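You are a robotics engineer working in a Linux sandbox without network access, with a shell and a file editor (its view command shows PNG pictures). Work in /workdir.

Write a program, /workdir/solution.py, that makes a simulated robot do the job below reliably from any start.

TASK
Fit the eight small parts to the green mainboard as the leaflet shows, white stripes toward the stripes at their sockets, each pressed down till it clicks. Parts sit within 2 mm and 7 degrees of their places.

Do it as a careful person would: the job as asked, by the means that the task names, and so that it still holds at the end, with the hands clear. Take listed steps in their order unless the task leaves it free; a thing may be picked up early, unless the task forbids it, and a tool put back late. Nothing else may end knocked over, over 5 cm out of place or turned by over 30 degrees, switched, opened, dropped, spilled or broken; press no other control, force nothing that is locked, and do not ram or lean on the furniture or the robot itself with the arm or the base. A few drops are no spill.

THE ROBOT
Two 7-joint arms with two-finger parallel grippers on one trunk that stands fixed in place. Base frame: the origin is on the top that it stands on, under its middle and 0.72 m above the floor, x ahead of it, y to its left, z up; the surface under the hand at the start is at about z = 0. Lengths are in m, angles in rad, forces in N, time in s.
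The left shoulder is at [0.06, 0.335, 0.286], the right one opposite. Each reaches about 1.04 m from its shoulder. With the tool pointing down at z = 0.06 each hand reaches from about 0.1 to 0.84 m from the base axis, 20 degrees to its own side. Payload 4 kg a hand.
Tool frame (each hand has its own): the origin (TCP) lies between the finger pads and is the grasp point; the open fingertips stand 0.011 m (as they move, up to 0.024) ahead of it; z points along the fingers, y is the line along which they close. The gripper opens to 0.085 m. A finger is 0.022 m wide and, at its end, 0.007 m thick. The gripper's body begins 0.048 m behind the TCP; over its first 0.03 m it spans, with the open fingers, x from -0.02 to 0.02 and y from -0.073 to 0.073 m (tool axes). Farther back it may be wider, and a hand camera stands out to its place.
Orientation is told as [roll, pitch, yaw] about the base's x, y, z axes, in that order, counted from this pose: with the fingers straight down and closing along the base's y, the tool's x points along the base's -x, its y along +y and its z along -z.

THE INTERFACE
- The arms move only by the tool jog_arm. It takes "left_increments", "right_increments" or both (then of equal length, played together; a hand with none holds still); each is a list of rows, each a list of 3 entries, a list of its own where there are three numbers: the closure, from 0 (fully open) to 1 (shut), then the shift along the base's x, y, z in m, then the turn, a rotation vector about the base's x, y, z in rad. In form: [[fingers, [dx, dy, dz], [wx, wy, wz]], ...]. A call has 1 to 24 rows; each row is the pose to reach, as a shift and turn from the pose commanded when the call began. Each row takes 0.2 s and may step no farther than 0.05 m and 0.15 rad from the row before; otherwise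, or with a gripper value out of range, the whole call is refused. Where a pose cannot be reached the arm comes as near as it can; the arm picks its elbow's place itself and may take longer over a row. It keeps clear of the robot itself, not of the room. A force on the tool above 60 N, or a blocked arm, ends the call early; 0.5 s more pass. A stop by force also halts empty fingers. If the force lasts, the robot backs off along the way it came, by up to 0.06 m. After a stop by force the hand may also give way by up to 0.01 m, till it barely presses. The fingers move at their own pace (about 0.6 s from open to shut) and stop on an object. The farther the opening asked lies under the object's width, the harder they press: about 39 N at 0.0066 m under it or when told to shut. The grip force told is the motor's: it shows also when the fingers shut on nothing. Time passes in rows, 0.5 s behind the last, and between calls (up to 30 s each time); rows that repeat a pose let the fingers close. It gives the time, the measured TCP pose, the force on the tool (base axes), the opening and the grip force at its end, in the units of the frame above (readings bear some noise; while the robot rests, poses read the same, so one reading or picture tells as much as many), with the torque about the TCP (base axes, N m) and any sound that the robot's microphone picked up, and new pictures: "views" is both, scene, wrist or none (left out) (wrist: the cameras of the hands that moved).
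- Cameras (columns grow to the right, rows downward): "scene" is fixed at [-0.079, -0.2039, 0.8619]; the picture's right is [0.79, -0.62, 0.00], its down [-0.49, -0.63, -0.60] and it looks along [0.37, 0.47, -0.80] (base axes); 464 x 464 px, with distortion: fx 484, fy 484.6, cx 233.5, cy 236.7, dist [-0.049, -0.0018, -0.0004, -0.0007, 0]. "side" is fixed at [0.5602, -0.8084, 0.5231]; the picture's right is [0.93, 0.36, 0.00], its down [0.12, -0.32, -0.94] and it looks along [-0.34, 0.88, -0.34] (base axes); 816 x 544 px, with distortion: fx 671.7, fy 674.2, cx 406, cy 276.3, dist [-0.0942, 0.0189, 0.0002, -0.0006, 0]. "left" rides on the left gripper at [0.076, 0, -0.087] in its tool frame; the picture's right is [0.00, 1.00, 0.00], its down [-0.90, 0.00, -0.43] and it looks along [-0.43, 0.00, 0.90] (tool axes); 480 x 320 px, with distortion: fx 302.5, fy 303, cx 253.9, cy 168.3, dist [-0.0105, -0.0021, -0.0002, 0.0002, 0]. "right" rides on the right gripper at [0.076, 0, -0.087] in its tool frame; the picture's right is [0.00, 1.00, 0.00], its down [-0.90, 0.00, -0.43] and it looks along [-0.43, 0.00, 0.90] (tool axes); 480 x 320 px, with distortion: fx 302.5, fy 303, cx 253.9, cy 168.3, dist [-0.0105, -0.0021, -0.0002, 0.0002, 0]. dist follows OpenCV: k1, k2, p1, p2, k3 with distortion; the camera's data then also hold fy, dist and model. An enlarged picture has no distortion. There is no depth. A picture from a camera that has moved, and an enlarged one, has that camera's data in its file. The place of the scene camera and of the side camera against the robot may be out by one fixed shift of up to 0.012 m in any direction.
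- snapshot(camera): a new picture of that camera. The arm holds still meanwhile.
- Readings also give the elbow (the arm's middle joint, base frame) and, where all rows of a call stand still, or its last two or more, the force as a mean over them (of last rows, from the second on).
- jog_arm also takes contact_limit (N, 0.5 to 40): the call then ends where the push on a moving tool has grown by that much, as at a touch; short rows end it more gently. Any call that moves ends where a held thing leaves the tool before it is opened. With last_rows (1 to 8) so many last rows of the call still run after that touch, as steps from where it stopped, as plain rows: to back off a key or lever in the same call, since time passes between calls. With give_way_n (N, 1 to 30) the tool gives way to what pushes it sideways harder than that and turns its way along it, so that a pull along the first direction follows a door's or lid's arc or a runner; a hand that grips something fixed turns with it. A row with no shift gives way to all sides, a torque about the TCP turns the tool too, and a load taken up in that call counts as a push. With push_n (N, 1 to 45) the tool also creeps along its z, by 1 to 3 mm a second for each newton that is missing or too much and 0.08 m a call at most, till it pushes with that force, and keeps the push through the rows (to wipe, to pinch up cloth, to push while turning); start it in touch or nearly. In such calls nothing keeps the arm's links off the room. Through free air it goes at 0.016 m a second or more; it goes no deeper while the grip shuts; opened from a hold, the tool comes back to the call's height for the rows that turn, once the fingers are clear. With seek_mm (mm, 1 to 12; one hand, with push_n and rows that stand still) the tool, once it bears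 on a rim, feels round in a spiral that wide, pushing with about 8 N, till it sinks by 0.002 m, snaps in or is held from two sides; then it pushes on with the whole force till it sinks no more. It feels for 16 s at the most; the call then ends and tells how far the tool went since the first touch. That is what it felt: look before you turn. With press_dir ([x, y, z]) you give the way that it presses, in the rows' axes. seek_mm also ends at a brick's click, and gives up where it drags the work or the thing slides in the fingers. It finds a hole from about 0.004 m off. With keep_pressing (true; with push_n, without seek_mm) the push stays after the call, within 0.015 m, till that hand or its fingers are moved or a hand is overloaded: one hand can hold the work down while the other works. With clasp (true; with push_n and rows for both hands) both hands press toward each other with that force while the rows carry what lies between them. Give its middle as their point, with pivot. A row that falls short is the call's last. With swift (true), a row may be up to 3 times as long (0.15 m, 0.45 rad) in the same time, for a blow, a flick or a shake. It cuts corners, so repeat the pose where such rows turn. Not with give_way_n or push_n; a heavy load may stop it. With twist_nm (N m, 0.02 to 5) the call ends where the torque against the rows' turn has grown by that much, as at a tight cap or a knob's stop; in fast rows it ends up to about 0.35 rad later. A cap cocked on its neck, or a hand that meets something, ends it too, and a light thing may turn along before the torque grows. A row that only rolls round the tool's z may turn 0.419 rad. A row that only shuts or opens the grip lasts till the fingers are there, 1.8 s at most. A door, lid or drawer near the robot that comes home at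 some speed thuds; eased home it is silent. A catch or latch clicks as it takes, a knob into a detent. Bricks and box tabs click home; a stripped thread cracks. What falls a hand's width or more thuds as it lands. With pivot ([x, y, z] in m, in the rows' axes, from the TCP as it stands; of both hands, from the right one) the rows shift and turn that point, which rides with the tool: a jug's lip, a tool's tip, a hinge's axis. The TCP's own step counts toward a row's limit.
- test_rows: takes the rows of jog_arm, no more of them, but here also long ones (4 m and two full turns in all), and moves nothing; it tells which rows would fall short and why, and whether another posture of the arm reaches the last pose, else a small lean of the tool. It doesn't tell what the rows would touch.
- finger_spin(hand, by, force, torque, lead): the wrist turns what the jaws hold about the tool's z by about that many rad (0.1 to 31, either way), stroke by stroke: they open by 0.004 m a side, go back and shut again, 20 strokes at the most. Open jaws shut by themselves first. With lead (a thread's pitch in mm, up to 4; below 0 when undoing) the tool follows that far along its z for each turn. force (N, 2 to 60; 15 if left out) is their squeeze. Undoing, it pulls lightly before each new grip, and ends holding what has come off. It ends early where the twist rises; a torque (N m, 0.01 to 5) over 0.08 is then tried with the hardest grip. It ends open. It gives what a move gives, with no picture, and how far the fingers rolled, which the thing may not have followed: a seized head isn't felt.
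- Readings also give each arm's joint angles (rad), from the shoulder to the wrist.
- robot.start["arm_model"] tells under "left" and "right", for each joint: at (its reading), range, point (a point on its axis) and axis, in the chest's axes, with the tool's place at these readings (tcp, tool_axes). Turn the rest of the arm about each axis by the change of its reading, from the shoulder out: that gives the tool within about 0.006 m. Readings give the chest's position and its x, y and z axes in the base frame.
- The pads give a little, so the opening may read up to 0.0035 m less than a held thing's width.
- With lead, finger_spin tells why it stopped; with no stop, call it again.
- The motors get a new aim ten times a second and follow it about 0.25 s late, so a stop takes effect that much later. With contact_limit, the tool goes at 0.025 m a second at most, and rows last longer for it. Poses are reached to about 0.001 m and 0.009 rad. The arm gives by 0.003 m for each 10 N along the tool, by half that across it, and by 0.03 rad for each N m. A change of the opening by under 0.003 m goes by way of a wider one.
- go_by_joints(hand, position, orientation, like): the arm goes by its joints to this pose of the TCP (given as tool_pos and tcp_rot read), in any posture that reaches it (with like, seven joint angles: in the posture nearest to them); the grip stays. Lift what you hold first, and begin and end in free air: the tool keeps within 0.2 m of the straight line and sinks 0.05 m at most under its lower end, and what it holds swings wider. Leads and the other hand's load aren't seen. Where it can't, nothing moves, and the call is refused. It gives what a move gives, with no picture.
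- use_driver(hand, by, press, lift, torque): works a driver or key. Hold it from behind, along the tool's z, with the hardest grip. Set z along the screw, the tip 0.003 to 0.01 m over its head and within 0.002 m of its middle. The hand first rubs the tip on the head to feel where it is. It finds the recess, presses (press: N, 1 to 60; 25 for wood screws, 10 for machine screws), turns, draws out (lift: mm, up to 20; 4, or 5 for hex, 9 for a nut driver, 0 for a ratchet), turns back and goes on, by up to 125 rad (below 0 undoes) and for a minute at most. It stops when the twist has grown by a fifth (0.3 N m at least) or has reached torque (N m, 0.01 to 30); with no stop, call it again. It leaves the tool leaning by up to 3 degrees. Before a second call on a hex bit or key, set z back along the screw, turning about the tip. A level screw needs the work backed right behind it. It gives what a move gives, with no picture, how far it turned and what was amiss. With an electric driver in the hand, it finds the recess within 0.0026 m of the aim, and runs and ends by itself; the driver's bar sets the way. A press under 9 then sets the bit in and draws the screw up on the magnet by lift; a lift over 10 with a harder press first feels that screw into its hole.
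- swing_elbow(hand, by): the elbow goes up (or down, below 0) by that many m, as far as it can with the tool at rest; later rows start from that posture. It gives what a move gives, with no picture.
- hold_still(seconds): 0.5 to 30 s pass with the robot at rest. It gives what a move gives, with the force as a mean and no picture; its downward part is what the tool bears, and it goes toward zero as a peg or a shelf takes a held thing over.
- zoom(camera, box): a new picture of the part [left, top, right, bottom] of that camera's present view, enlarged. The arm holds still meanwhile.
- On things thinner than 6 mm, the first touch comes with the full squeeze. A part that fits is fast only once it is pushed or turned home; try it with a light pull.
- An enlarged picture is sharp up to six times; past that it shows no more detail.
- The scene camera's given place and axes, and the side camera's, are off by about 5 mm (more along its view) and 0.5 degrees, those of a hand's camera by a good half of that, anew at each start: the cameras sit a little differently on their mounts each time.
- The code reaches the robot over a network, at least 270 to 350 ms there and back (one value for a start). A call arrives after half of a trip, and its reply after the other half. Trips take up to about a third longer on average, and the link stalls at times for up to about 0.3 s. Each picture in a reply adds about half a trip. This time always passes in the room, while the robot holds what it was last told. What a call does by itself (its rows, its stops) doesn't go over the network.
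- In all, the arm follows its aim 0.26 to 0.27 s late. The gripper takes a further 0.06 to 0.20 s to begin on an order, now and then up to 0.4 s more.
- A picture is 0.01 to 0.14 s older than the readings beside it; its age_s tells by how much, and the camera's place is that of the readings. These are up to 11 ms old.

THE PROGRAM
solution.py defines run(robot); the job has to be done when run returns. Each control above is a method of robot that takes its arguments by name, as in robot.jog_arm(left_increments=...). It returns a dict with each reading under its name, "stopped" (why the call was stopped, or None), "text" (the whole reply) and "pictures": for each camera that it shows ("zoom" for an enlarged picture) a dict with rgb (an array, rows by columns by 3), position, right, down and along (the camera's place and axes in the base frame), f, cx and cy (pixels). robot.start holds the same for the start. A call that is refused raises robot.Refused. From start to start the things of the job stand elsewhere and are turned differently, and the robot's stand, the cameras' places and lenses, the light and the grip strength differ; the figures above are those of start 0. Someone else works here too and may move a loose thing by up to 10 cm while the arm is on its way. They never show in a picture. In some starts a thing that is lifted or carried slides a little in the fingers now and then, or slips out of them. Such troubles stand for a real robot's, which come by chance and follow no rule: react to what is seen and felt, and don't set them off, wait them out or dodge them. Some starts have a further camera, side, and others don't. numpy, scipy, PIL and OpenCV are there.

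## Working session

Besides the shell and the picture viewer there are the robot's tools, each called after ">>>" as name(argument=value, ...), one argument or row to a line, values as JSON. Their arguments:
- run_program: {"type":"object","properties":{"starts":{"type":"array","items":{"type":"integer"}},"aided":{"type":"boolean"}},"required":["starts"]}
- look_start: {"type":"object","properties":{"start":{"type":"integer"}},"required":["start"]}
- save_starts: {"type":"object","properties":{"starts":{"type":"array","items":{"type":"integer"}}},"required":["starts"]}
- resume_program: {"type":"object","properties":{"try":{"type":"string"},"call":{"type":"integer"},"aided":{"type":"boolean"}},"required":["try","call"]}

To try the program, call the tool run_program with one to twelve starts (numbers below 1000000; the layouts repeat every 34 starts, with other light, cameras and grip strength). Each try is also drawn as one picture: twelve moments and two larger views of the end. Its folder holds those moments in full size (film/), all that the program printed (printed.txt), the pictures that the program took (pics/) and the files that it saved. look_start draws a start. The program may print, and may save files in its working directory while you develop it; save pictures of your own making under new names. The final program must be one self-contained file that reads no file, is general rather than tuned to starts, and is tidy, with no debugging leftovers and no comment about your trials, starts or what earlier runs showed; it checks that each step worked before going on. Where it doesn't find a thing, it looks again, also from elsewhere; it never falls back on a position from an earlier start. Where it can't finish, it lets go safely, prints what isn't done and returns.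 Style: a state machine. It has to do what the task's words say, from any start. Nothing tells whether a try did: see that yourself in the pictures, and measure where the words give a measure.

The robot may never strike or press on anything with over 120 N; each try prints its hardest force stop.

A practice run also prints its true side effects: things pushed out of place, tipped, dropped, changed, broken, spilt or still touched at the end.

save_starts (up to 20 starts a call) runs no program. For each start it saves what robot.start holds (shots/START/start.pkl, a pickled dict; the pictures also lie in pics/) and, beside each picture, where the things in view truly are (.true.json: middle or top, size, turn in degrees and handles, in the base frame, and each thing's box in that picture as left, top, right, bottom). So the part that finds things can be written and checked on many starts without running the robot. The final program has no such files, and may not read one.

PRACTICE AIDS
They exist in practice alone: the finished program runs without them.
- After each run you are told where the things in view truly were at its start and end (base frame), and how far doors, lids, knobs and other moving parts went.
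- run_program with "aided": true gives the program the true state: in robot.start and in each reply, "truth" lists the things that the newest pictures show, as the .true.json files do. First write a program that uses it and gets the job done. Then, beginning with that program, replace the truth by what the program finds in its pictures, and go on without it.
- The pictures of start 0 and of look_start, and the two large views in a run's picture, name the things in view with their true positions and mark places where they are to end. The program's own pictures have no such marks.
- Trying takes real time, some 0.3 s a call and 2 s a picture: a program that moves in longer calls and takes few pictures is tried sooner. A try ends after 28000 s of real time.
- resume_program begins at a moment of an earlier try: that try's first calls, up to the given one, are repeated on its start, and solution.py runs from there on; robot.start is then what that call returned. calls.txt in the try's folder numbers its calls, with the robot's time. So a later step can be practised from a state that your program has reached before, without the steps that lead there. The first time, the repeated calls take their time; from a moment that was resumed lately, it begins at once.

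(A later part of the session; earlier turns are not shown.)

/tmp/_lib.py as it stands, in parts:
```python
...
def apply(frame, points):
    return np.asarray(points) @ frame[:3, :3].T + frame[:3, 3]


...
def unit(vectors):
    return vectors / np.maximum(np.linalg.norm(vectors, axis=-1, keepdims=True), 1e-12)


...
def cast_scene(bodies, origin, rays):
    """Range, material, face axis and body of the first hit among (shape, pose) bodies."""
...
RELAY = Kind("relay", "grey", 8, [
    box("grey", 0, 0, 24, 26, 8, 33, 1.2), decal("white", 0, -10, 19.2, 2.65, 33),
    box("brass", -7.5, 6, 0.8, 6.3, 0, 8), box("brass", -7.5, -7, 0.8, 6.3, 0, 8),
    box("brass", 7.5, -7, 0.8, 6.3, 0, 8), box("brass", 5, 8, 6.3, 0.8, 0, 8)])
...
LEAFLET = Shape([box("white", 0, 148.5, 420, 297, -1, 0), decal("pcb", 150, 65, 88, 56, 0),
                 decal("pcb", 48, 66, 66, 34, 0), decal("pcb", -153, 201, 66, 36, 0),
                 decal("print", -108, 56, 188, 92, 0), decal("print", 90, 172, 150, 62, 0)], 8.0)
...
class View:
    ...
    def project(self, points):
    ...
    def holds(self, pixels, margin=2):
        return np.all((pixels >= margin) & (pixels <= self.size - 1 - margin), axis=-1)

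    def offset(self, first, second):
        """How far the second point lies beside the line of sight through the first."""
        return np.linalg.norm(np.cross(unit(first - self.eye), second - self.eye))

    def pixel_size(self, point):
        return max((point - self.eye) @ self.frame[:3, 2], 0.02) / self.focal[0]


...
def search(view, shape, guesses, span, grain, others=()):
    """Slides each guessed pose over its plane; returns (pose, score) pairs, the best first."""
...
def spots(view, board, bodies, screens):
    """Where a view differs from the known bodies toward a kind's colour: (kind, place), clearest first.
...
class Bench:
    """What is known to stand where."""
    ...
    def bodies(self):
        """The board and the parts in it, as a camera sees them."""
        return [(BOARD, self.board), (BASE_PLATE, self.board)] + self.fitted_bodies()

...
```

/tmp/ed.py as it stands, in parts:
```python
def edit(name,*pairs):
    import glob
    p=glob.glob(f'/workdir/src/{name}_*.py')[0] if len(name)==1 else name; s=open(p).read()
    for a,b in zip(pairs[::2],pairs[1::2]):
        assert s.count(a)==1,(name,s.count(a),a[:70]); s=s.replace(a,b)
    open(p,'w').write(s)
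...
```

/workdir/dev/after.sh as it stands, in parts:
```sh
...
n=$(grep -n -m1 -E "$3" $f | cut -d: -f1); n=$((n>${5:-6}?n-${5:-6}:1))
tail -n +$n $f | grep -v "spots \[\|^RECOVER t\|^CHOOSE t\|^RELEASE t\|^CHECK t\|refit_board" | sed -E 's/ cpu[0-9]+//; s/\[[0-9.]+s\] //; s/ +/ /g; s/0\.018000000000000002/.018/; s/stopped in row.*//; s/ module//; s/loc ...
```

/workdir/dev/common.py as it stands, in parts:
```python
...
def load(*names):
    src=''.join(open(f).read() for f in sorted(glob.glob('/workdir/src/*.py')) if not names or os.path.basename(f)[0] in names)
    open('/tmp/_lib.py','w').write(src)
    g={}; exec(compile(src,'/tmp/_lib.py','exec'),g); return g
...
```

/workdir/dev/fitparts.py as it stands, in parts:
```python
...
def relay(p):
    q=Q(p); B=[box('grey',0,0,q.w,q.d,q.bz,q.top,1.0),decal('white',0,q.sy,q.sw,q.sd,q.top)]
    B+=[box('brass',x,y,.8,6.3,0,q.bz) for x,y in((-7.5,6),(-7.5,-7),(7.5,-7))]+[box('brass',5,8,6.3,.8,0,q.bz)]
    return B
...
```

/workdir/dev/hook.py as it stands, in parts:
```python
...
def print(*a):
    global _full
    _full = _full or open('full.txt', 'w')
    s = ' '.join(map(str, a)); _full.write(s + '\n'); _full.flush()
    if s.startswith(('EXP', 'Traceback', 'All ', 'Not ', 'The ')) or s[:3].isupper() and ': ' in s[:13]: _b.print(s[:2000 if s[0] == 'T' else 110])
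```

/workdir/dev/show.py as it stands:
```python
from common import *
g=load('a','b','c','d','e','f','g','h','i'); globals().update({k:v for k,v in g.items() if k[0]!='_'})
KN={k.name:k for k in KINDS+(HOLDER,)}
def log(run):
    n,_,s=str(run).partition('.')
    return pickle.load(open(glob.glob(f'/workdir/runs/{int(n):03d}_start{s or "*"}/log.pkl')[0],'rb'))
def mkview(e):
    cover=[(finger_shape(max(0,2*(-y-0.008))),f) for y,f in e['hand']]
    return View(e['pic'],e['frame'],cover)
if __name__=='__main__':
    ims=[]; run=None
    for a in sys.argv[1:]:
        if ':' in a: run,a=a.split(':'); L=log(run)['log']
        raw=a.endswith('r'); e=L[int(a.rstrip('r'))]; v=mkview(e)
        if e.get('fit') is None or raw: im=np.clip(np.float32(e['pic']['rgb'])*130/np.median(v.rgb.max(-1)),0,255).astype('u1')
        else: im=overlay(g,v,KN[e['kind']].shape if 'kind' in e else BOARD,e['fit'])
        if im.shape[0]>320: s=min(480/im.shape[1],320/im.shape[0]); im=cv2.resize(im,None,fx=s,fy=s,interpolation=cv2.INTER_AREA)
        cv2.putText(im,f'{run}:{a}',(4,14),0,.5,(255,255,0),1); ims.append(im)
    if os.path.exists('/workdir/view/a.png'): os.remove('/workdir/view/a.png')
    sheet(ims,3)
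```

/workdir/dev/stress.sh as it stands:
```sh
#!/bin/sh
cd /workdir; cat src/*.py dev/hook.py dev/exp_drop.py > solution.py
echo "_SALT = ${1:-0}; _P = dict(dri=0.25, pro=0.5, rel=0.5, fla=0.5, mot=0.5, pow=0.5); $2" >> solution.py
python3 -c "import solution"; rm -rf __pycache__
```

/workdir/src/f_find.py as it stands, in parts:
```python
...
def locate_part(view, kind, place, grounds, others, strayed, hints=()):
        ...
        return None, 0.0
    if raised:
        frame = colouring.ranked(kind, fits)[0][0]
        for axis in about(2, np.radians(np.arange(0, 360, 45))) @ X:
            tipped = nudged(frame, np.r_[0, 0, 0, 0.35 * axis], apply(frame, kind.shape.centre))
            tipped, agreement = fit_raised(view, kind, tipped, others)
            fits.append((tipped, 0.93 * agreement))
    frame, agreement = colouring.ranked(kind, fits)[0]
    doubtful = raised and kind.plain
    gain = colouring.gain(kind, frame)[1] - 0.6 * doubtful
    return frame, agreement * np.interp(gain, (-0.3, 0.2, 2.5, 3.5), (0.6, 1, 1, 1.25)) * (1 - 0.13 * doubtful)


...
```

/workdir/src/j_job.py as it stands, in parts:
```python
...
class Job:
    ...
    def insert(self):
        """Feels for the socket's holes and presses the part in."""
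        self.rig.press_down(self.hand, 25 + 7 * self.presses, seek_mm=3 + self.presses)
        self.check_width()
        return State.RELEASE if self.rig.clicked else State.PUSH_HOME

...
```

```bash
cd /workdir && export OMP_NUM_THREADS=1 OPENBLAS_NUM_THREADS=1 && python3 - <<'E'
import sys; sys.path.insert(0,'dev'); from ed import *
edit('f','''    doubtful = raised and kind.plain
    gain = colouring.gain(kind, frame)[1] - 0.6 * doubtful
    return frame, agreement * np.interp(gain, (-0.3, 0.2, 2.5, 3.5), (0.6, 1, 1, 1.25)) * (1 - 0.13 * doubtful)
''','''    gain = colouring.gain(kind, frame)[1] - 0.5 * raised
    agreement *= np.interp(gain, (-0.5, -0.3, 0.2, 2.5, 3.5), (0.6 - 0.15 * raised, 0.6, 1, 1, 1.25))
    return frame, agreement * (0.87 if raised and kind.plain else 1)
''')
E
grep -c "^REACH t" runs/019_*/full.txt; grep -n "#9[5-9] \|#10[0-9] \|#17[0-9] \|#18[0-9] " runs/019_start10/full.txt | cut -c1-170 | head -40
```

```text
runs/019_start10/full.txt:41
runs/019_start11/full.txt:33
runs/019_start14/full.txt:16
runs/019_start15/full.txt:14
runs/019_start17/full.txt:25
runs/019_start21/full.txt:14
runs/019_start6/full.txt:18
runs/019_start7/full.txt:13
241:    spots [0.5s] #95 11
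242:    locate_part [4.5s] #96 relay at [252. -87.  13.] [0.0] -> c [251.5 -87.4  12.7] 2.7] yaw -22.6 tilt 90.0 a 0.70
243:    locate_part [0.7s] #97 fuse holder at [252. -87.  13.] [0.0] -> c [251.  -85.6   6.5] 0. ] yaw -109.0 tilt 0.0 a 0.46
247:    locate_part [4.8s] #98 relay at [252. -87.  13.] [0.0] -> c [251.3 -87.5  12.7] 2.7] yaw -22.6 tilt 90.0 a 0.71
248:    locate_part [0.7s] #99 fuse holder at [252. -87.  13.] [0.0] -> c [250.7 -85.8   6.5]   0. ] yaw 71.1 tilt 0.0 a 0.48
249:    spots [0.5s] #100 11
250:    locate_part [4.2s] #101 relay at [251. -87.  13.] [0.0] -> c [251.2 -87.5  12.7] 2.7] yaw -22.6 tilt 90.0 a 0.72
251:    locate_part [0.9s] #102 fuse holder at [251. -87.  13.] [0.0] -> c [250.8 -85.4   6.5]   0. ] yaw 71.1 tilt 0.0 a 0.46
255:    locate_part [4.2s] #103 relay at [251. -87.  13.] [0.0] -> c [251.3 -87.3  12.7] 2.7] yaw -22.6 tilt 90.0 a 0.70
256:    locate_part [0.7s] #104 fuse holder at [251. -87.  13.] [0.0] -> c [250.8 -85.5   6.5] 0. ] yaw -108.9 tilt 0.0 a 0.49
257:    spots [0.5s] #105 11
258:    locate_part [5.9s] #106 relay at [251. -87.  13.] [0.0] -> c [251.3 -87.3  12.7] 2.7] yaw -22.6 tilt 90.0 a 0.72
259:    locate_part [1.1s] #107 fuse holder at [251. -87.  13.] [0.0] -> c [250.9 -85.1   6.5] 0. ] yaw -108.9 tilt 0.0 a 0.47
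263:    locate_part [5.7s] #108 relay at [251. -87.  13.] [0.0] -> c [251.3 -87.3  12.7] 2.7] yaw -22.6 tilt 90.0 a 0.72
264:    locate_part [1.0s] #109 fuse holder at [251. -87.  13.] [0.0] -> c [250.9 -85.1   6.5] 0. ] yaw -108.9 tilt 0.0 a 0.47
361:    spots [0.5s] #170 11
362:    locate_part [4.2s] #171 relay at [251. -87.  13.] [0.0] -> c [251.2 -87.4  12.7] 2.7] yaw -22.6 tilt 90.1 a 0.72
363:    locate_part [0.7s] #172 fuse holder at [251. -87.  13.] [0.0] -> c [250.8 -85.4   6.5] 0. ] yaw -108.9 tilt 0.0 a 0.46
367:    locate_part [5.4s] #173 relay at [251. -87.  13.] [0.0] -> c [251.2 -87.4  12.7] 2.7] yaw -22.6 tilt 90.1 a 0.72
368:    locate_part [0.8s] #174 fuse holder at [251. -87.  13.] [0.0] -> c [250.8 -85.3   6.5]   0. ] yaw 71.1 tilt 0.0 a 0.45
369:    spots [0.7s] #175 11
370:    locate_part [4.4s] #176 relay at [251. -87.  13.] [0.0] -> c [251.2 -87.4  12.7] 2.7] yaw -22.6 tilt 90.1 a 0.72
371:    locate_part [0.7s] #177 fuse holder at [251. -87.  13.] [0.0] -> c [250.8 -85.3   6.5] 0. ] yaw -108.9 tilt 0.0 a 0.46
375:    locate_part [4.9s] #178 relay at [251. -87.  13.] [0.0] -> c [251.2 -87.4  12.7] 2.7] yaw -22.6 tilt 90.1 a 0.72
376:    locate_part [0.8s] #179 fuse holder at [251. -87.  13.] [0.0] -> c [250.8 -85.5   6.5] 0. ] yaw -108.9 tilt 0.0 a 0.46
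377:    spots [0.4s] #180 11
378:    locate_part [5.0s] #181 relay at [251. -87.  13.] [0.0] -> c [251.2 -87.4  12.7] 2.7] yaw -22.6 tilt 90.1 a 0.72
379:    locate_part [0.9s] #182 fuse holder at [251. -87.  13.] [0.0] -> c [250.8 -85.3   6.5] 0. ] yaw -108.9 tilt 0.0 a 0.47
382:    refit_board [3.1s] #183 [205.5  54.9  -0.6] yaw -90.5 tilt 0.4 a 0.62
383:    refit_board [0.7s] #184 [204.8  54.6  -0.9] yaw -90.7 tilt 0.6 a 0.41
384:    refit_board [0.8s] #185 [205.3  55.2  -0.4] yaw -90.5 tilt 0.5 a 0.48
385:    refit_board [1.2s] #186 [204.3  55.2  -0.2] yaw -90.5 tilt 0.1 a 0.61
387:    refit_board [2.0s] #187 [190.2  79.   -0.7] yaw -93.3 tilt 0.2 a 0.04
388:    refit_board [1.9s] #188 [205.2  53.7   0.2] yaw -89.9 tilt 0.3 a 0.67
391:    spots [0.5s] #189 23
```

```bash
cd /workdir && export OMP_NUM_THREADS=1 OPENBLAS_NUM_THREADS=1 && cat > dev/t13.py <<'E'
from show import *
import re
tot=np.zeros(4,int)
for d in sorted(glob.glob('/workdir/runs/01[6-9]_start*')):
    if not os.path.exists(d+'/log.pkl'): continue
    D=pickle.load(open(d+'/log.pkl','rb')); L=D['log']; seated=set(); sock=None; ev=[]; seg=0; last=None
    for l in open(d+'/full.txt'):
        m=re.search(r'socket (\d) cost',l)
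        if m: sock=int(m[1])
        if 'plan_transfer' in l: last=l.split()[2]
        if l.startswith('CHECK t'): seated=seated|{sock}
        if l.startswith(('LIFT t','SLIDE t')) and last=='relay': seg+=1
        m=re.search(r'locate_part.* #(\d+) relay.* a (\S+)',l)
        if m and float(m[2])>0.55 and 4 not in seated: ev.append(('r',seg,int(m[1])))
        m=re.search(r'spots .* #(\d+)',l)
        if m and 4 not in seated: ev.append(('s',seg,int(m[1]),seated))
    out=[]; seen=set()
    for e in ev:
        if e[0]!='s': continue
        rs=[r for r in ev if r[0]=='r' and r[1]==e[1]]
        if not rs: continue
        F=L[min(rs,key=lambda r:abs(r[2]-e[2]))[2]]['fit']; c=apply(F,RELAY.shape.centre); E=L[e[2]]; v=mkview(E)
        key=tuple((v.eye*100).round())
        if key in seen: continue
        seen.add(key)
        B=Bench(); B.board=E['board']; B.seated=e[3]; B.leaflet=E['leaflet']
        if not v.holds(v.project(c),0.02/v.pixel_size(c)) or unit(v.eye-c)[2]<0.45: continue
        rays=unit(c+0.012*np.array([X,-X,Y,-Y])@v.frame[:3,:3].T-v.eye)
        if np.isfinite(cast_scene(v.cover+[(LEAFLET,B.leaflet)],v.eye,rays)[0]).any() or not v.cover: continue
        S=spots(v,B.board,B.bodies(),[(LEAFLET,B.leaflet)]); ks={k.name for k,p in S if v.offset(p,c)<0.6*RELAY.shape.radius}
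        tot[('relay' in ks)+2*('fuse holder' in ks)]+=1
        if 'relay' not in ks: out.append((e[2],sorted(ks),round(F[2,2],1)))
    if out: print(d[-12:],out,flush=True)
print('none, relay only, holder only, both',tot)
E
timeout 550 python3 dev/t13.py | sed 's/np.float64//g'
```

```text
s/018_start8 [(134, [], (1.0)), (157, [], (1.0)), (165, [], (1.0))]
/019_start14 [(31, [], (1.0))]
none, relay only, holder only, both [ 4 34  0 50]
```

```bash
cd /workdir && export OMP_NUM_THREADS=1 OPENBLAS_NUM_THREADS=1 && rm -f /tmp/ds.pkl && awk 'length>120' src/*.py; dev/stress.sh 20 "_P = dict(dri=0.2, pro=0.4, rel=0.5, fla=0.6, mot=0.4, pow=0.4)"; tail -n 1 solution.py
```

```text
_SALT = 20; _P = dict(dri=0.25, pro=0.5, rel=0.5, fla=0.5, mot=0.5, pow=0.5); _P = dict(dri=0.2, pro=0.4, rel=0.5, fla=0.6, mot=0.4, pow=0.4)
```

>>> run_program(
  starts=[93,94,81,77,90,96,71,84],
)

```text
start 93: the program ran to its end; ended at 1016 s after 354 calls; force stops 0; side effects: none; picture: runs/020_start93/film.png
truly, at the start (base frame, m): driver module middle [0.227, 0.249, 0.012], turned 173.0 degrees; driver module middle [0.175, 0.318, 0.012], turned -150.0 degrees; driver module middle [0.094, 0.071, 0.012], turned 36.0 degrees; processor module middle [0.336, 0.154, 0.01], turned -32.0 degrees; plug-in relay middle [0.122, -0.008, 0.017], turned 143.0 degrees; flat fuse middle [0.225, 0.302, 0.002], turned 156.0 degrees; motor connector middle [0.247, 0.2, 0.011], turned 93.0 degrees; power connector middle [0.273, -0.169, 0.011], turned 159.0 degrees; mainboard leaflet middle [0.501, 0.044, 0.133], turned -92.0 degrees; fuse holder middle [0.17, 0.205, 0.007], turned -90.0 degrees
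truly, at the end (base frame, m): driver module middle [0.231, 0.111, 0.031], turned -90.0 degrees; driver module middle [0.231, 0.035, 0.031], turned -90.0 degrees; driver module middle [0.231, 0.073, 0.031], turned -90.0 degrees; processor module middle [0.182, 0.109, 0.03], turned -90.0 degrees; plug-in relay middle [0.23, -0.005, 0.036], turned -90.0 degrees; flat fuse middle [0.177, 0.072, 0.03], turned -90.0 degrees; motor connector middle [0.175, 0.033, 0.03], turned -90.0 degrees; power connector middle [0.175, -0.005, 0.03], turned -90.0 degrees
EXP drop driver module share 0.96 at [239.  74. 130.] over board True
CARRY: induced drop
EXP drop relay share 0.50 at [175.  -1. 138.] over board True
CARRY: induced drop
EXP drop power connector share 0.93 at [173. -17. 128.] over board True
CARRY: induced drop
All eight parts are fitted.

start 94: the program ran to its end; ended at 1640 s after 484 calls; force stops 0; side effects: none; picture: runs/020_start94/film.png
truly, at the start (base frame, m): driver module middle [0.405, 0.127, 0.012], turned 127.0 degrees; driver module middle [0.466, 0.44, 0.012], turned 3.0 degrees; driver module middle [0.244, 0.059, 0.012], turned 84.0 degrees; processor module middle [0.096, 0.508, 0.01], turned -103.0 degrees; plug-in relay middle [0.425, 0.185, 0.017], turned 118.0 degrees; flat fuse middle [0.255, 0.03, 0.002], turned -18.0 degrees; motor connector middle [0.166, -0.022, 0.011], turned -145.0 degrees; power connector middle [0.266, -0.033, 0.011], turned -149.0 degrees; mainboard leaflet middle [0.559, 0.16, 0.133], turned -92.0 degrees; thumb nut middle [0.305, -0.134, 0.022], turned -90.0 degrees; ring roller middle [0.251, -0.122, 0.019], turned -90.0 degrees; thumb nut middle [0.305, -0.186, 0.022],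 turned -90.0 degrees; ring roller middle [0.251, -0.16, 0.019], turned -90.0 degrees; ring roller middle [0.213, -0.122, 0.019], turned -90.0 degrees; peg holder middle [0.265, -0.16, 0.008], turned -90.0 degrees; ring roller middle [0.213, -0.16, 0.019], turned -90.0 degrees
truly, at the end (base frame, m): driver module middle [0.281, 0.223, 0.031], turned -90.0 degrees; driver module middle [0.281, 0.261, 0.031], turned -90.0 degrees; driver module middle [0.281, 0.185, 0.031], turned -90.0 degrees; processor module middle [0.232, 0.259, 0.03], turned -90.0 degrees; plug-in relay middle [0.28, 0.145, 0.036], turned -90.0 degrees; flat fuse middle [0.227, 0.222, 0.029], turned 90.0 degrees; motor connector middle [0.225, 0.183, 0.03], turned -89.0 degrees; power connector middle [0.225, 0.145, 0.03], turned -89.0 degrees
GRASP: the fingers did not close on the driver module as planned
REACH: the driver module is no longer where it was
EXP drop relay share 0.93 at [299. 148. 128.] over board True
CARRY: induced drop
REACH: the relay is no longer where it was
REACH: the relay is no longer where it was
EXP drop flat fuse hover at [276. 225. 145.] over board True
INSERT: induced drop
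All eight parts are fitted.

start 81: the program ran to its end; ended at 1319 s after 425 calls; force stops 0; side effects: none; picture: runs/020_start81/film.png
truly, at the start (base frame, m): driver module middle [0.294, 0.619, 0.012], turned -142.0 degrees; driver module middle [0.347, 0.455, 0.012], turned 109.0 degrees; driver module middle [0.236, 0.539, 0.012], turned -111.0 degrees; processor module middle [0.41, 0.392, 0.01], turned -93.0 degrees; plug-in relay middle [0.412, 0.165, 0.017], turned 3.0 degrees; flat fuse middle [0.445, 0.508, 0.002], turned -144.0 degrees; motor connector middle [0.386, 0.242, 0.011], turned -161.0 degrees; power connector middle [0.392, 0.341, 0.011], turned -47.0 degrees; thumb nut middle [0.305, -0.034, 0.022], turned -90.0 degrees; thumb nut middle [0.305, -0.086, 0.022], turned -90.0 degrees; ring roller middle [0.251, -0.022, 0.019], turned -90.0 degrees; ring roller middle [0.251, -0.06, 0.019], turned -90.0 degrees; mainboard leaflet middle [0.577, 0.359, 0.133], turned -92.0 degrees; peg holder middle [0.265, -0.06, 0.008], turned -90.0 degrees; ring roller middle [0.213, -0.022, 0.019], turned -90.0 degrees; ring roller middle [0.251, -0.098, 0.019], turned -90.0 degrees
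truly, at the end (base frame, m): driver module middle [0.281, 0.361, 0.031], turned -90.0 degrees; driver module middle [0.281, 0.285, 0.031], turned -90.0 degrees; driver module middle [0.281, 0.323, 0.031], turned -90.0 degrees; processor module middle [0.232, 0.359, 0.03], turned -90.0 degrees; plug-in relay middle [0.28, 0.245, 0.036], turned -90.0 degrees; flat fuse middle [0.227, 0.322, 0.03], turned -90.0 degrees; motor connector middle [0.225, 0.283, 0.03], turned -90.0 degrees; power connector middle [0.225, 0.245, 0.03], turned -90.0 degrees
EXP drop driver module share 0.89 at [304. 347. 129.] over board True
CARRY: induced drop
LIFT: the processor module has left its place in the fingers
EXP drop motor connector hover at [253. 284. 148.] over board True
INSERT: induced drop
GRASP: the fingers did not close on the motor connector as planned
All eight parts are fitted.

start 77: the program ran to its end; ended at 1176 s after 377 calls; force stops 0; side effects: none; picture: runs/020_start77/film.png
truly, at the start (base frame, m): driver module middle [0.189, 0.554, 0.012], turned -88.0 degrees; driver module middle [0.366, 0.393, 0.012], turned -124.0 degrees; driver module middle [0.246, 0.156, 0.012], turned -143.0 degrees; processor module middle [0.286, 0.659, 0.01], turned 88.0 degrees; plug-in relay middle [0.268, 0.5, 0.017], turned 169.0 degrees; flat fuse middle [0.389, 0.543, 0.002], turned 9.0 degrees; motor connector middle [0.361, 0.435, 0.011], turned -169.0 degrees; power connector middle [0.316, 0.205, 0.011], turned 177.0 degrees; thumb nut middle [0.255, 0.016, 0.022], turned -90.0 degrees; thumb nut middle [0.255, -0.036, 0.022], turned -90.0 degrees; ring roller middle [0.201, 0.028, 0.019], turned -90.0 degrees; ring roller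 middle [0.201, -0.01, 0.019], turned -90.0 degrees; peg holder middle [0.215, -0.01, 0.008], turned -90.0 degrees; ring roller middle [0.201, -0.048, 0.019], turned -90.0 degrees; ring roller middle [0.163, 0.028, 0.019], turned -90.0 degrees; ring roller middle [0.163, -0.01, 0.019], turned -90.0 degrees
truly, at the end (base frame, m): driver module middle [0.231, 0.335, 0.031], turned -90.0 degrees; driver module middle [0.231, 0.373, 0.031], turned -90.0 degrees; driver module middle [0.231, 0.411, 0.031], turned -90.0 degrees; processor module middle [0.182, 0.409, 0.03], turned -90.0 degrees; plug-in relay middle [0.23, 0.294, 0.037], turned -90.0 degrees; flat fuse middle [0.177, 0.372, 0.03], turned -90.0 degrees; motor connector middle [0.175, 0.333, 0.03], turned -90.0 degrees; power connector middle [0.175, 0.295, 0.03], turned -90.0 degrees
EXP drop driver module share 0.93 at [263. 419. 126.] over board True
CARRY: induced drop
GRASP: the fingers did not close on the relay as planned
REACH: the relay is no longer where it was
EXP drop relay hover at [254. 296. 156.] over board True
INSERT: induced drop
All eight parts are fitted.

start 90: the program ran to its end; ended at 1129 s after 379 calls; force stops 0; side effects: none; picture: runs/020_start90/film.png
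truly, at the start (base frame, m): driver module middle [0.078, 0.126, 0.012], turned 178.0 degrees; driver module middle [0.179, 0.213, 0.012], turned 37.0 degrees; driver module middle [0.328, -0.044, 0.012], turned 168.0 degrees; processor module middle [0.095, 0.073, 0.01], turned 18.0 degrees; plug-in relay middle [0.236, 0.168, 0.017], turned 7.0 degrees; flat fuse middle [0.064, 0.03, 0.002], turned 46.0 degrees; motor connector middle [0.337, -0.202, 0.011], turned 47.0 degrees; power connector middle [0.224, -0.173, 0.011], turned -96.0 degrees; mainboard leaflet middle [0.519, -0.084, 0.133], turned -93.0 degrees; thumb nut middle [0.255, -0.334, 0.022], turned -90.0 degrees; fuse holder middle [0.17, 0.155, 0.007], turned -90.0 degrees; thumb nut middle [0.255, -0.386, 0.022], turned -90.0 degrees; ring roller middle [0.201, -0.322, 0.019], turned -90.0 degrees; ring roller middle [0.201, -0.36, 0.019], turned -90.0 degrees; peg holder middle [0.215, -0.36, 0.008], turned -90.0 degrees; ring roller middle [0.163, -0.322, 0.019], turned -90.0 degrees
truly, at the end (base frame, m): driver module middle [0.231, 0.023, 0.031], turned -90.0 degrees; driver module middle [0.231, 0.061, 0.031], turned -90.0 degrees; driver module middle [0.231, -0.015, 0.031], turned -90.0 degrees; processor module middle [0.182, 0.059, 0.03], turned -90.0 degrees; plug-in relay middle [0.23, -0.055, 0.036], turned -90.0 degrees; flat fuse middle [0.177, 0.022, 0.029], turned -90.0 degrees; motor connector middle [0.175, -0.017, 0.03], turned -90.0 degrees; power connector middle [0.175, -0.055, 0.03], turned -90.0 degrees
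EXP drop driver module share 0.96 at [227.  65. 132.] over board True
CARRY: induced drop
GRASP: the fingers did not close on the driver module as planned
REACH: the driver module is no longer where it was
EXP drop driver module share 0.92 at [228.  30. 132.] over board True
CARRY: induced drop
EXP drop relay share 0.33 at [247.  96. 124.] over board True
CARRY: induced drop
EXP drop flat fuse share 0.34 at [133.  81. 108.] over board False
CARRY: induced drop
All eight parts are fitted.

start 96: the program ran to its end; ended at 1994 s after 599 calls; force stops 0; side effects: none; picture: runs/020_start96/film.png
truly, at the start (base frame, m): driver module middle [0.349, 0.449, 0.012], turned 141.0 degrees; driver module middle [0.277, 0.378, 0.012], turned -31.0 degrees; driver module middle [0.389, 0.193, 0.012], turned -61.0 degrees; processor module middle [0.351, 0.372, 0.01], turned 19.0 degrees; plug-in relay middle [0.139, 0.002, 0.017], turned 17.0 degrees; flat fuse middle [0.334, 0.244, 0.002], turned 153.0 degrees; motor connector middle [0.209, 0.062, 0.011], turned 101.0 degrees; power connector middle [0.14, 0.184, 0.011], turned -51.0 degrees; thumb nut middle [0.305, -0.134, 0.022], turned -90.0 degrees; ring roller middle [0.251, -0.122, 0.019], turned -90.0 degrees; thumb nut middle [0.305, -0.186, 0.022], turned -90.0 degrees; mainboard leaflet middle [0.541, 0.239, 0.133], turned -91.0 degrees; ring roller middle [0.213, -0.122, 0.019], turned -90.0 degrees; ring roller middle [0.251, -0.16, 0.019], turned -90.0 degrees; peg holder middle [0.265, -0.16, 0.008], turned -90.0 degrees; ring roller middle [0.213, -0.16, 0.019], turned -90.0 degrees
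truly, at the end (base frame, m): driver module middle [0.281, 0.185, 0.031], turned -90.0 degrees; driver module middle [0.281, 0.261, 0.031], turned -90.0 degrees; driver module middle [0.281, 0.223, 0.031], turned -90.0 degrees; processor module middle [0.232, 0.259, 0.03], turned -90.0 degrees; plug-in relay middle [0.28, 0.145, 0.036], turned -90.0 degrees; flat fuse middle [0.227, 0.222, 0.029], turned 90.0 degrees; motor connector middle [0.225, 0.183, 0.03], turned -90.0 degrees; power connector middle [0.225, 0.145, 0.03], turned -90.0 degrees
CARRY: a move was stopped: stopped (right hand): the held thing left the tool; the commanded pose is now the m
EXP drop flat fuse share 0.61 at [288. 236. 112.] over board True
CARRY: induced drop
SLIDE: the fingertips did not touch the flat fuse
GRASP: the fingers came down on something
SLIDE: the fingertips did not touch the flat fuse
EXP drop motor connector share 0.66 at [222. 144. 125.] over board True
CARRY: induced drop
SURVEY: no motor connector was found
LIFT: the motor connector has left its place in the fingers
EXP drop power connector share 0.35 at [172. 171. 120.] over board False
CARRY: induced drop
All eight parts are fitted.

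start 71: the program ran to its end; ended at 4900 s after 1260 calls; force stops 0; side effects: none; picture: runs/020_start71/film.png
truly, at the start (base frame, m): driver module middle [0.31, 0.46, 0.012], turned -43.0 degrees; driver module middle [0.116, 0.124, 0.012], turned 29.0 degrees; driver module middle [0.384, 0.209, 0.012], turned 86.0 degrees; processor module middle [0.378, 0.287, 0.01], turned 52.0 degrees; plug-in relay middle [0.374, 0.135, 0.017], turned -26.0 degrees; flat fuse middle [0.094, 0.462, 0.002], turned 106.0 degrees; motor connector middle [0.153, -0.037, 0.011], turned -40.0 degrees; power connector middle [0.153, 0.161, 0.011], turned 103.0 degrees; mainboard leaflet middle [0.565, 0.144, 0.133], turned -89.0 degrees; thumb nut middle [0.305, -0.134, 0.022], turned -90.0 degrees; ring roller middle [0.251, -0.122, 0.019], turned -90.0 degrees; thumb nut middle [0.305, -0.186, 0.022], turned -90.0 degrees; ring roller middle [0.213, -0.122, 0.019], turned -90.0 degrees; ring roller middle [0.251, -0.16, 0.019], turned -90.0 degrees; fuse holder middle [0.22, 0.355, 0.007], turned -90.0 degrees; peg holder middle [0.265, -0.16, 0.008], turned -90.0 degrees
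truly, at the end (base frame, m): driver module middle [0.281, 0.223, 0.031], turned -90.0 degrees; driver module middle [0.281, 0.185, 0.031], turned -90.0 degrees; driver module middle [0.281, 0.261, 0.031], turned -90.0 degrees; processor module middle [0.232, 0.259, 0.03], turned -89.0 degrees; plug-in relay middle [0.28, 0.145, 0.036], turned -90.0 degrees; flat fuse middle [0.227, 0.222, 0.029], turned 90.0 degrees; motor connector middle [0.03, -0.039, 0.007], turned 2.0 degrees; power connector middle [0.153, 0.161, 0.011], turned 103.0 degrees
GRASP: the fingers did not close on the processor module as planned
REACH: the processor module is no longer where it was
CARRY: a move was stopped: stopped (right hand): the held thing left the tool; the commanded pose is now the m
EXP drop flat fuse share 0.92 at [275. 248. 112.] over board True
CARRY: induced drop
CARRY: a move was stopped: stopped (right hand): the held thing left the tool; the commanded pose is now the m
SURVEY: no motor connector was found
REACH: the motor connector is no longer where it was
REACH: the motor connector is no longer where it was
SURVEY: no motor connector was found
SURVEY: no motor connector was found
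SURVEY: no motor connector was found
SURVEY: no motor connector was found
SURVEY: no motor connector was found
SURVEY: no motor connector was found
SURVEY: no motor connector was found
SURVEY: no motor connector was found
SURVEY: no motor connector was found
SURVEY: no motor connector was found
Not fitted: motor connector, power connector

start 84: the program ran to its end; ended at 1075 s after 373 calls; force stops 0; side effects: none; picture: runs/020_start84/film.png
truly, at the start (base frame, m): driver module middle [0.314, 0.374, 0.012], turned 50.0 degrees; driver module middle [0.297, 0.613, 0.012], turned 16.0 degrees; driver module middle [0.182, 0.579, 0.012], turned 169.0 degrees; processor module middle [0.116, 0.669, 0.01], turned 20.0 degrees; plug-in relay middle [0.348, 0.267, 0.017], turned 141.0 degrees; flat fuse middle [0.067, 0.442, 0.002], turned -25.0 degrees; motor connector middle [0.248, 0.137, 0.011], turned -145.0 degrees; power connector middle [0.306, 0.318, 0.011], turned 71.0 degrees; fuse holder middle [0.17, 0.505, 0.007], turned -90.0 degrees; thumb nut middle [0.255, 0.016, 0.022], turned -90.0 degrees; thumb nut middle [0.255, -0.036, 0.022], turned -90.0 degrees; reducer leaflet middle [0.529, -0.175, 0.133], turned -90.0 degrees; ring roller middle [0.201, 0.028, 0.019], turned -90.0 degrees; ring roller middle [0.201, -0.01, 0.019], turned -90.0 degrees; ring roller middle [0.201, -0.048, 0.019], turned -90.0 degrees; peg holder middle [0.215, -0.01, 0.008], turned -90.0 degrees
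truly, at the end (base frame, m): driver module middle [0.231, 0.335, 0.031], turned -90.0 degrees; driver module middle [0.231, 0.373, 0.031], turned -90.0 degrees; driver module middle [0.231, 0.411, 0.031], turned -90.0 degrees; processor module middle [0.182, 0.409, 0.03], turned -89.0 degrees; plug-in relay middle [0.23, 0.295, 0.036], turned -90.0 degrees; flat fuse middle [0.177, 0.372, 0.03], turned -90.0 degrees; motor connector middle [0.175, 0.333, 0.03], turned -90.0 degrees; power connector middle [0.175, 0.295, 0.03], turned -90.0 degrees
GRASP: the fingers did not close on the driver module as planned
REACH: the driver module is no longer where it was
EXP drop motor connector share 0.90 at [192. 322. 128.] over board True
CARRY: induced drop
All eight parts are fitted.
```

```bash
cd /workdir; f=runs/020_start71/full.txt; n=$(grep -n "CARRY: a move was stopped" $f | tail -1 | cut -d: -f1); tail -n +$((n-12)) $f | grep -v "spots \[\|^RECOVER t\|^CHOOSE t\|^RELEASE t\|^CHECK t\|refit_board" | sed -E 's/ cpu[0-9]+//; s/\[[0-9.]+s\] //; s/ +/ /g; s/0\.018000000000000002/.018/; s/stopped in row.*//; s/ module//; s/locate_//' | cut -c1-170 | grep -v "c None" | head -70
```

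```text
 seated? #259 [ 0.4 -0.1 -0.2] [ 0. -0.009 0.001] a 0.62
 plan_transfer motor connector right socket 6 cost 0.7 (0, 0, 1) tilt 0/0 tip [ 0. 0.1 12.1] goal [225.7 182.7 18.8] yaw -88.9 tilt 0.1
REACH t2564.2
 part #260 motor connector at [155. -39. 11.] [0.0] -> c [152.2 -36.9 10.5] -0. ] yaw -39.0 tilt 0.0 a 0.60
GRASP t2574.1
LIFT t2585.0
 held #262 d [-1.23 -0.17 0.7 ] rot [ 0.002 -0.042 -0.004] a 0.57 | c [151.2 -38. 87.2] .7] yaw -38.7 tilt 2.4 prior c [152.1 -37.2 87.9]
CARRY t2589.4
 t2594.2 joints {} err [ 0. -0. -0.4] rot 0.003 F [-0.1, -0.2, -0.4] w 0.0003 stopped (right hand): the held thing left the tool; the commanded pose is now the measured [
CARRY: a move was stopped: stopped (right hand): the held thing left the tool; the commanded pose is now the measured one
SURVEY t2595.9
 part #264 motor connector at [254. 277. 11.] [.018, 0.026] -> c [255.6 243. 32.3] 22.5] yaw 94.9 tilt 21.6 a 0.13
 part #265 motor connector at [226. 149. 11.] [.018, 0.026] -> c [207.9 135.7 30.4] 20.6] yaw 89.1 tilt 22.0 a 0.30
 part #267 fuse holder at [219. 351. 11.] [0.0] -> c [218. 354.7 6.5] -0. ] yaw -88.9 tilt 0.0 a 1.09
 part #271 motor connector at [291. 210. 11.] [.018, 0.026] -> c [295. 191.5 35.7] 25.3] yaw 90.0 tilt 6.2 a 0.17
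 part #273 motor connector at [242. 261. 11.] [.018, 0.026] -> c [258.3 250.7 34.8] 7.6] yaw 90.5 tilt 105.5 a 0.08
 part #274 motor connector at [218. 261. 11.] [.018, 0.026] -> c [231.2 220.8 50.4] 0.3] yaw 173.2 tilt 17.2 a 0.15
 part #278 motor connector at [285. 238. 11.] [.018, 0.026] -> c [306.4 215.3 30.3] 20.2] yaw 87.5 tilt 17.0 a 0.24
 part #279 motor connector at [286. 278. 11.] [.018, 0.026] -> c [285.3 271.8 38.3] 27.7] yaw -0.2 tilt 1.3 a 0.10
 part #282 motor connector at [286. 170. 11.] [.018, 0.026] -> c [290.2 156.5 27.9] .1] yaw -173.7 tilt 22.8 a 0.06
 t2791.4 joints {} err [-0.4 0.1 -0.2] rot 0.003 F [0.3, 0.0, -0.1] w 0.0851 [ 0.4 -0.01 0.4 0.01 0. 0. 0.01]
 part #289 motor connector at [252. 179. 11.] [.018, 0.026] -> c [216.4 175.1 33.4] 0.7] yaw -81.6 tilt 75.4 a 0.22
 part #291 motor connector at [253. 227. 11.] [.018, 0.026] -> c [246.6 207.5 27.6] 17.1] yaw 90.5 tilt 1.8 a 0.13
 part #293 motor connector at [206. 286. 11.] [.018, 0.026] -> c [225.6 195.9 35.9] 25.4] yaw -79.5 tilt 6.0 a 0.09
SURVEY: no motor connector was found
SURVEY t2791.4
 part #295 power connector at [153. 160. 11.] [0.0] -> c [152.8 160.6 10.5] -0. ] yaw 103.7 tilt 0.0 a 0.60
 part #296 motor connector at [246. 255. 11.] [.018, 0.026] -> c [239.8 237.8 35. ] 5.4] yaw -82.8 tilt 92.0 a 0.13
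 part #297 motor connector at [214. 254. 11.] [.018, 0.026] -> c [203.2 254.5 27.9] 17.4] yaw 91.4 tilt 2.0 a 0.20
 part #300 motor connector at [248. 279. 11.] [.018, 0.026] -> c [256.9 248.9 36.6] 9.9] yaw 86.8 tilt 108.1 a 0.17
 part #301 motor connector at [294. 196. 11.] [.018, 0.026] -> c [293.8 181.6 44. ] 34.4] yaw 87.7 tilt 24.3 a 0.15
 part #302 motor connector at [200. 154. 11.] [0.0, np.float64(0.006)] -> c [209.7 175.7 17.5] 7. ] yaw 91.0 tilt 1.0 a 0.36
 plan_transfer motor connector right socket 6 cost 0.8 (0, 0, -1) tilt 1/0 tip [ 0. 5.1 14.6] goal [225.7 182.7 18.8] yaw -88.9 tilt 0.1
REACH t2874.6
 part #303 motor connector at [210. 176. 17.] [.018, 0.026] -> c [226. 184.2 37.8] 7.5] yaw -91.8 tilt 11.1 a 0.31
 part #305 motor connector at [226. 184. 38.] [.018, 0.026] -> c [226.1 184.2 38. ] 7.7] yaw -91.6 tilt 11.1 a 0.35
 plan_transfer motor connector right socket 6 cost 0.3 (0, 0, -1) tilt 11/0 tip [ 0. 0.1 12.1] goal [225.7 182.7 18.8] yaw -88.9 tilt 0.1
REACH t2928.1
 part #306 motor connector at [226. 184. 38.] [.018, 0.026] -> c [212.3 179.9 28.2] 17.7] yaw -88.1 tilt 4.0 a 0.21
 part #308 motor connector at [222. 279. 11.] [.018, 0.026] -> c [194.7 250. 23.3] 3.2] yaw -83.8 tilt 16.4 a 0.08
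REACH: the motor connector is no longer where it was
SURVEY t2968.6
 part #313 motor connector at [230. 149. 11.] [.018, 0.026] -> c [227.7 135.6 35.1] 4.2] yaw -86.5 tilt 85.2 a 0.14
 part #314 motor connector at [294. 192. 11.] [.018, 0.026] -> c [293.3 183.6 42.1] .6] yaw -115.3 tilt 70.7 a 0.12
 part #317 motor connector at [206. 264. 11.] [.018, 0.026] -> c [231.7 276.4 38.7] .5] yaw -163.4 tilt 66.6 a 0.35
 plan_transfer motor connector right socket None cost 4.5 (1, 300, 1) tilt 8/39 tip [-2.1 -0. 12.1] goal [282.7 56.2 3.3] yaw 136.5 tilt 21.1
REACH t3029.5
 part #321 motor connector at [223. 139. 11.] [.018, 0.026] -> c [214. 151.6 30. ] 0. ] yaw -82.2 tilt 17.7 a 0.12
REACH: the motor connector is no longer where it was
SURVEY t3059.5
 part #323 motor connector at [240. 263. 11.] [.018, 0.026] -> c [249.1 279. 29.2] 18.8] yaw 1.2 tilt 10.4 a 0.27
 part #326 motor connector at [204. 264. 11.] [.018, 0.026] -> c [226.2 275.5 35.4] 8] yaw -179.0 tilt 174.7 a 0.27
 part #332 motor connector at [230. 151. 11.] [.018, 0.026] -> c [221.6 129.6 33.4] 3.5] yaw -88.9 tilt 20.2 a 0.21
 t3197.5 joints {} err [ 0.1 -0.3 -0.2] rot 0.005 F [-0.4, 0.9, 0.4] w 0.0852 [ 0.14 -0. 0.15 0.01 -0.01 -0. 0.01]
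 t3200.4 joints {} err [-0.4 0.6 -0.1] rot 0.003 F [-0.1, 0.0, -0.1] w 0.0852 [ 0.48 -0.02 0.48 0.01 0.01 0. 0. ]
 part #340 motor connector at [252. 179. 11.] [.018, 0.026] -> c [215.3 174.5 34.2] 0.7] yaw -80.9 tilt 70.7 a 0.22
 part #342 motor connector at [253. 227. 11.] [.018, 0.026] -> c [246.7 207.4 27.6] 17.1] yaw 90.6 tilt 2.8 a 0.13
 part #344 motor connector at [206. 286. 11.] [.018, 0.026] -> c [225.4 199.8 35.4] 6. ] yaw -77.4 tilt 26.8 a 0.09
SURVEY: no motor connector was found
SURVEY t3200.4
 part #346 motor connector at [246. 267. 11.] [.018, 0.026] -> c [260.2 256.8 30. ] 19.9] yaw 92.3 tilt 16.8 a 0.23
 part #349 motor connector at [222. 151. 11.] [.018, 0.026] -> c [222.4 127.6 33. ] 3.2] yaw -85.9 tilt 20.6 a 0.19
 part #350 motor connector at [294. 194. 11.] [.018, 0.026] -> c [293.9 191.3 38.4] .4] yaw -89.9 tilt 161.6 a 0.11
 part #353 motor connector at [206. 264. 11.] [.018, 0.026] -> c [236. 276.5 41.3] 51.4] yaw 3.9 tilt 163.6 a 0.20
 t3363.7 joints {} err [-0.6 0.6 0.8] rot 0.001 F [0.7, -0.7, -1.1] w 0.0852 [ 0.27 -0.01 0.28 0. 0. 0.01 0.01]
 part #362 motor connector at [252. 179. 11.] [.018, 0.026] -> c [215.4 174.8 33.8] 0.3] yaw -80.1 tilt 70.7 a 0.23
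 part #364 motor connector at [253. 227. 11.] [.018, 0.026] -> c [246.3 207.4 28.1] 17.6] yaw 88.1 tilt 4.4 a 0.13
 part #366 motor connector at [206. 286. 11.] [.018, 0.026] -> c [225.4 198.8 35.9] 6.4] yaw -77.3 tilt 26.7 a 0.09
SURVEY: no motor connector was found
CALIBRATE t3363.7
```

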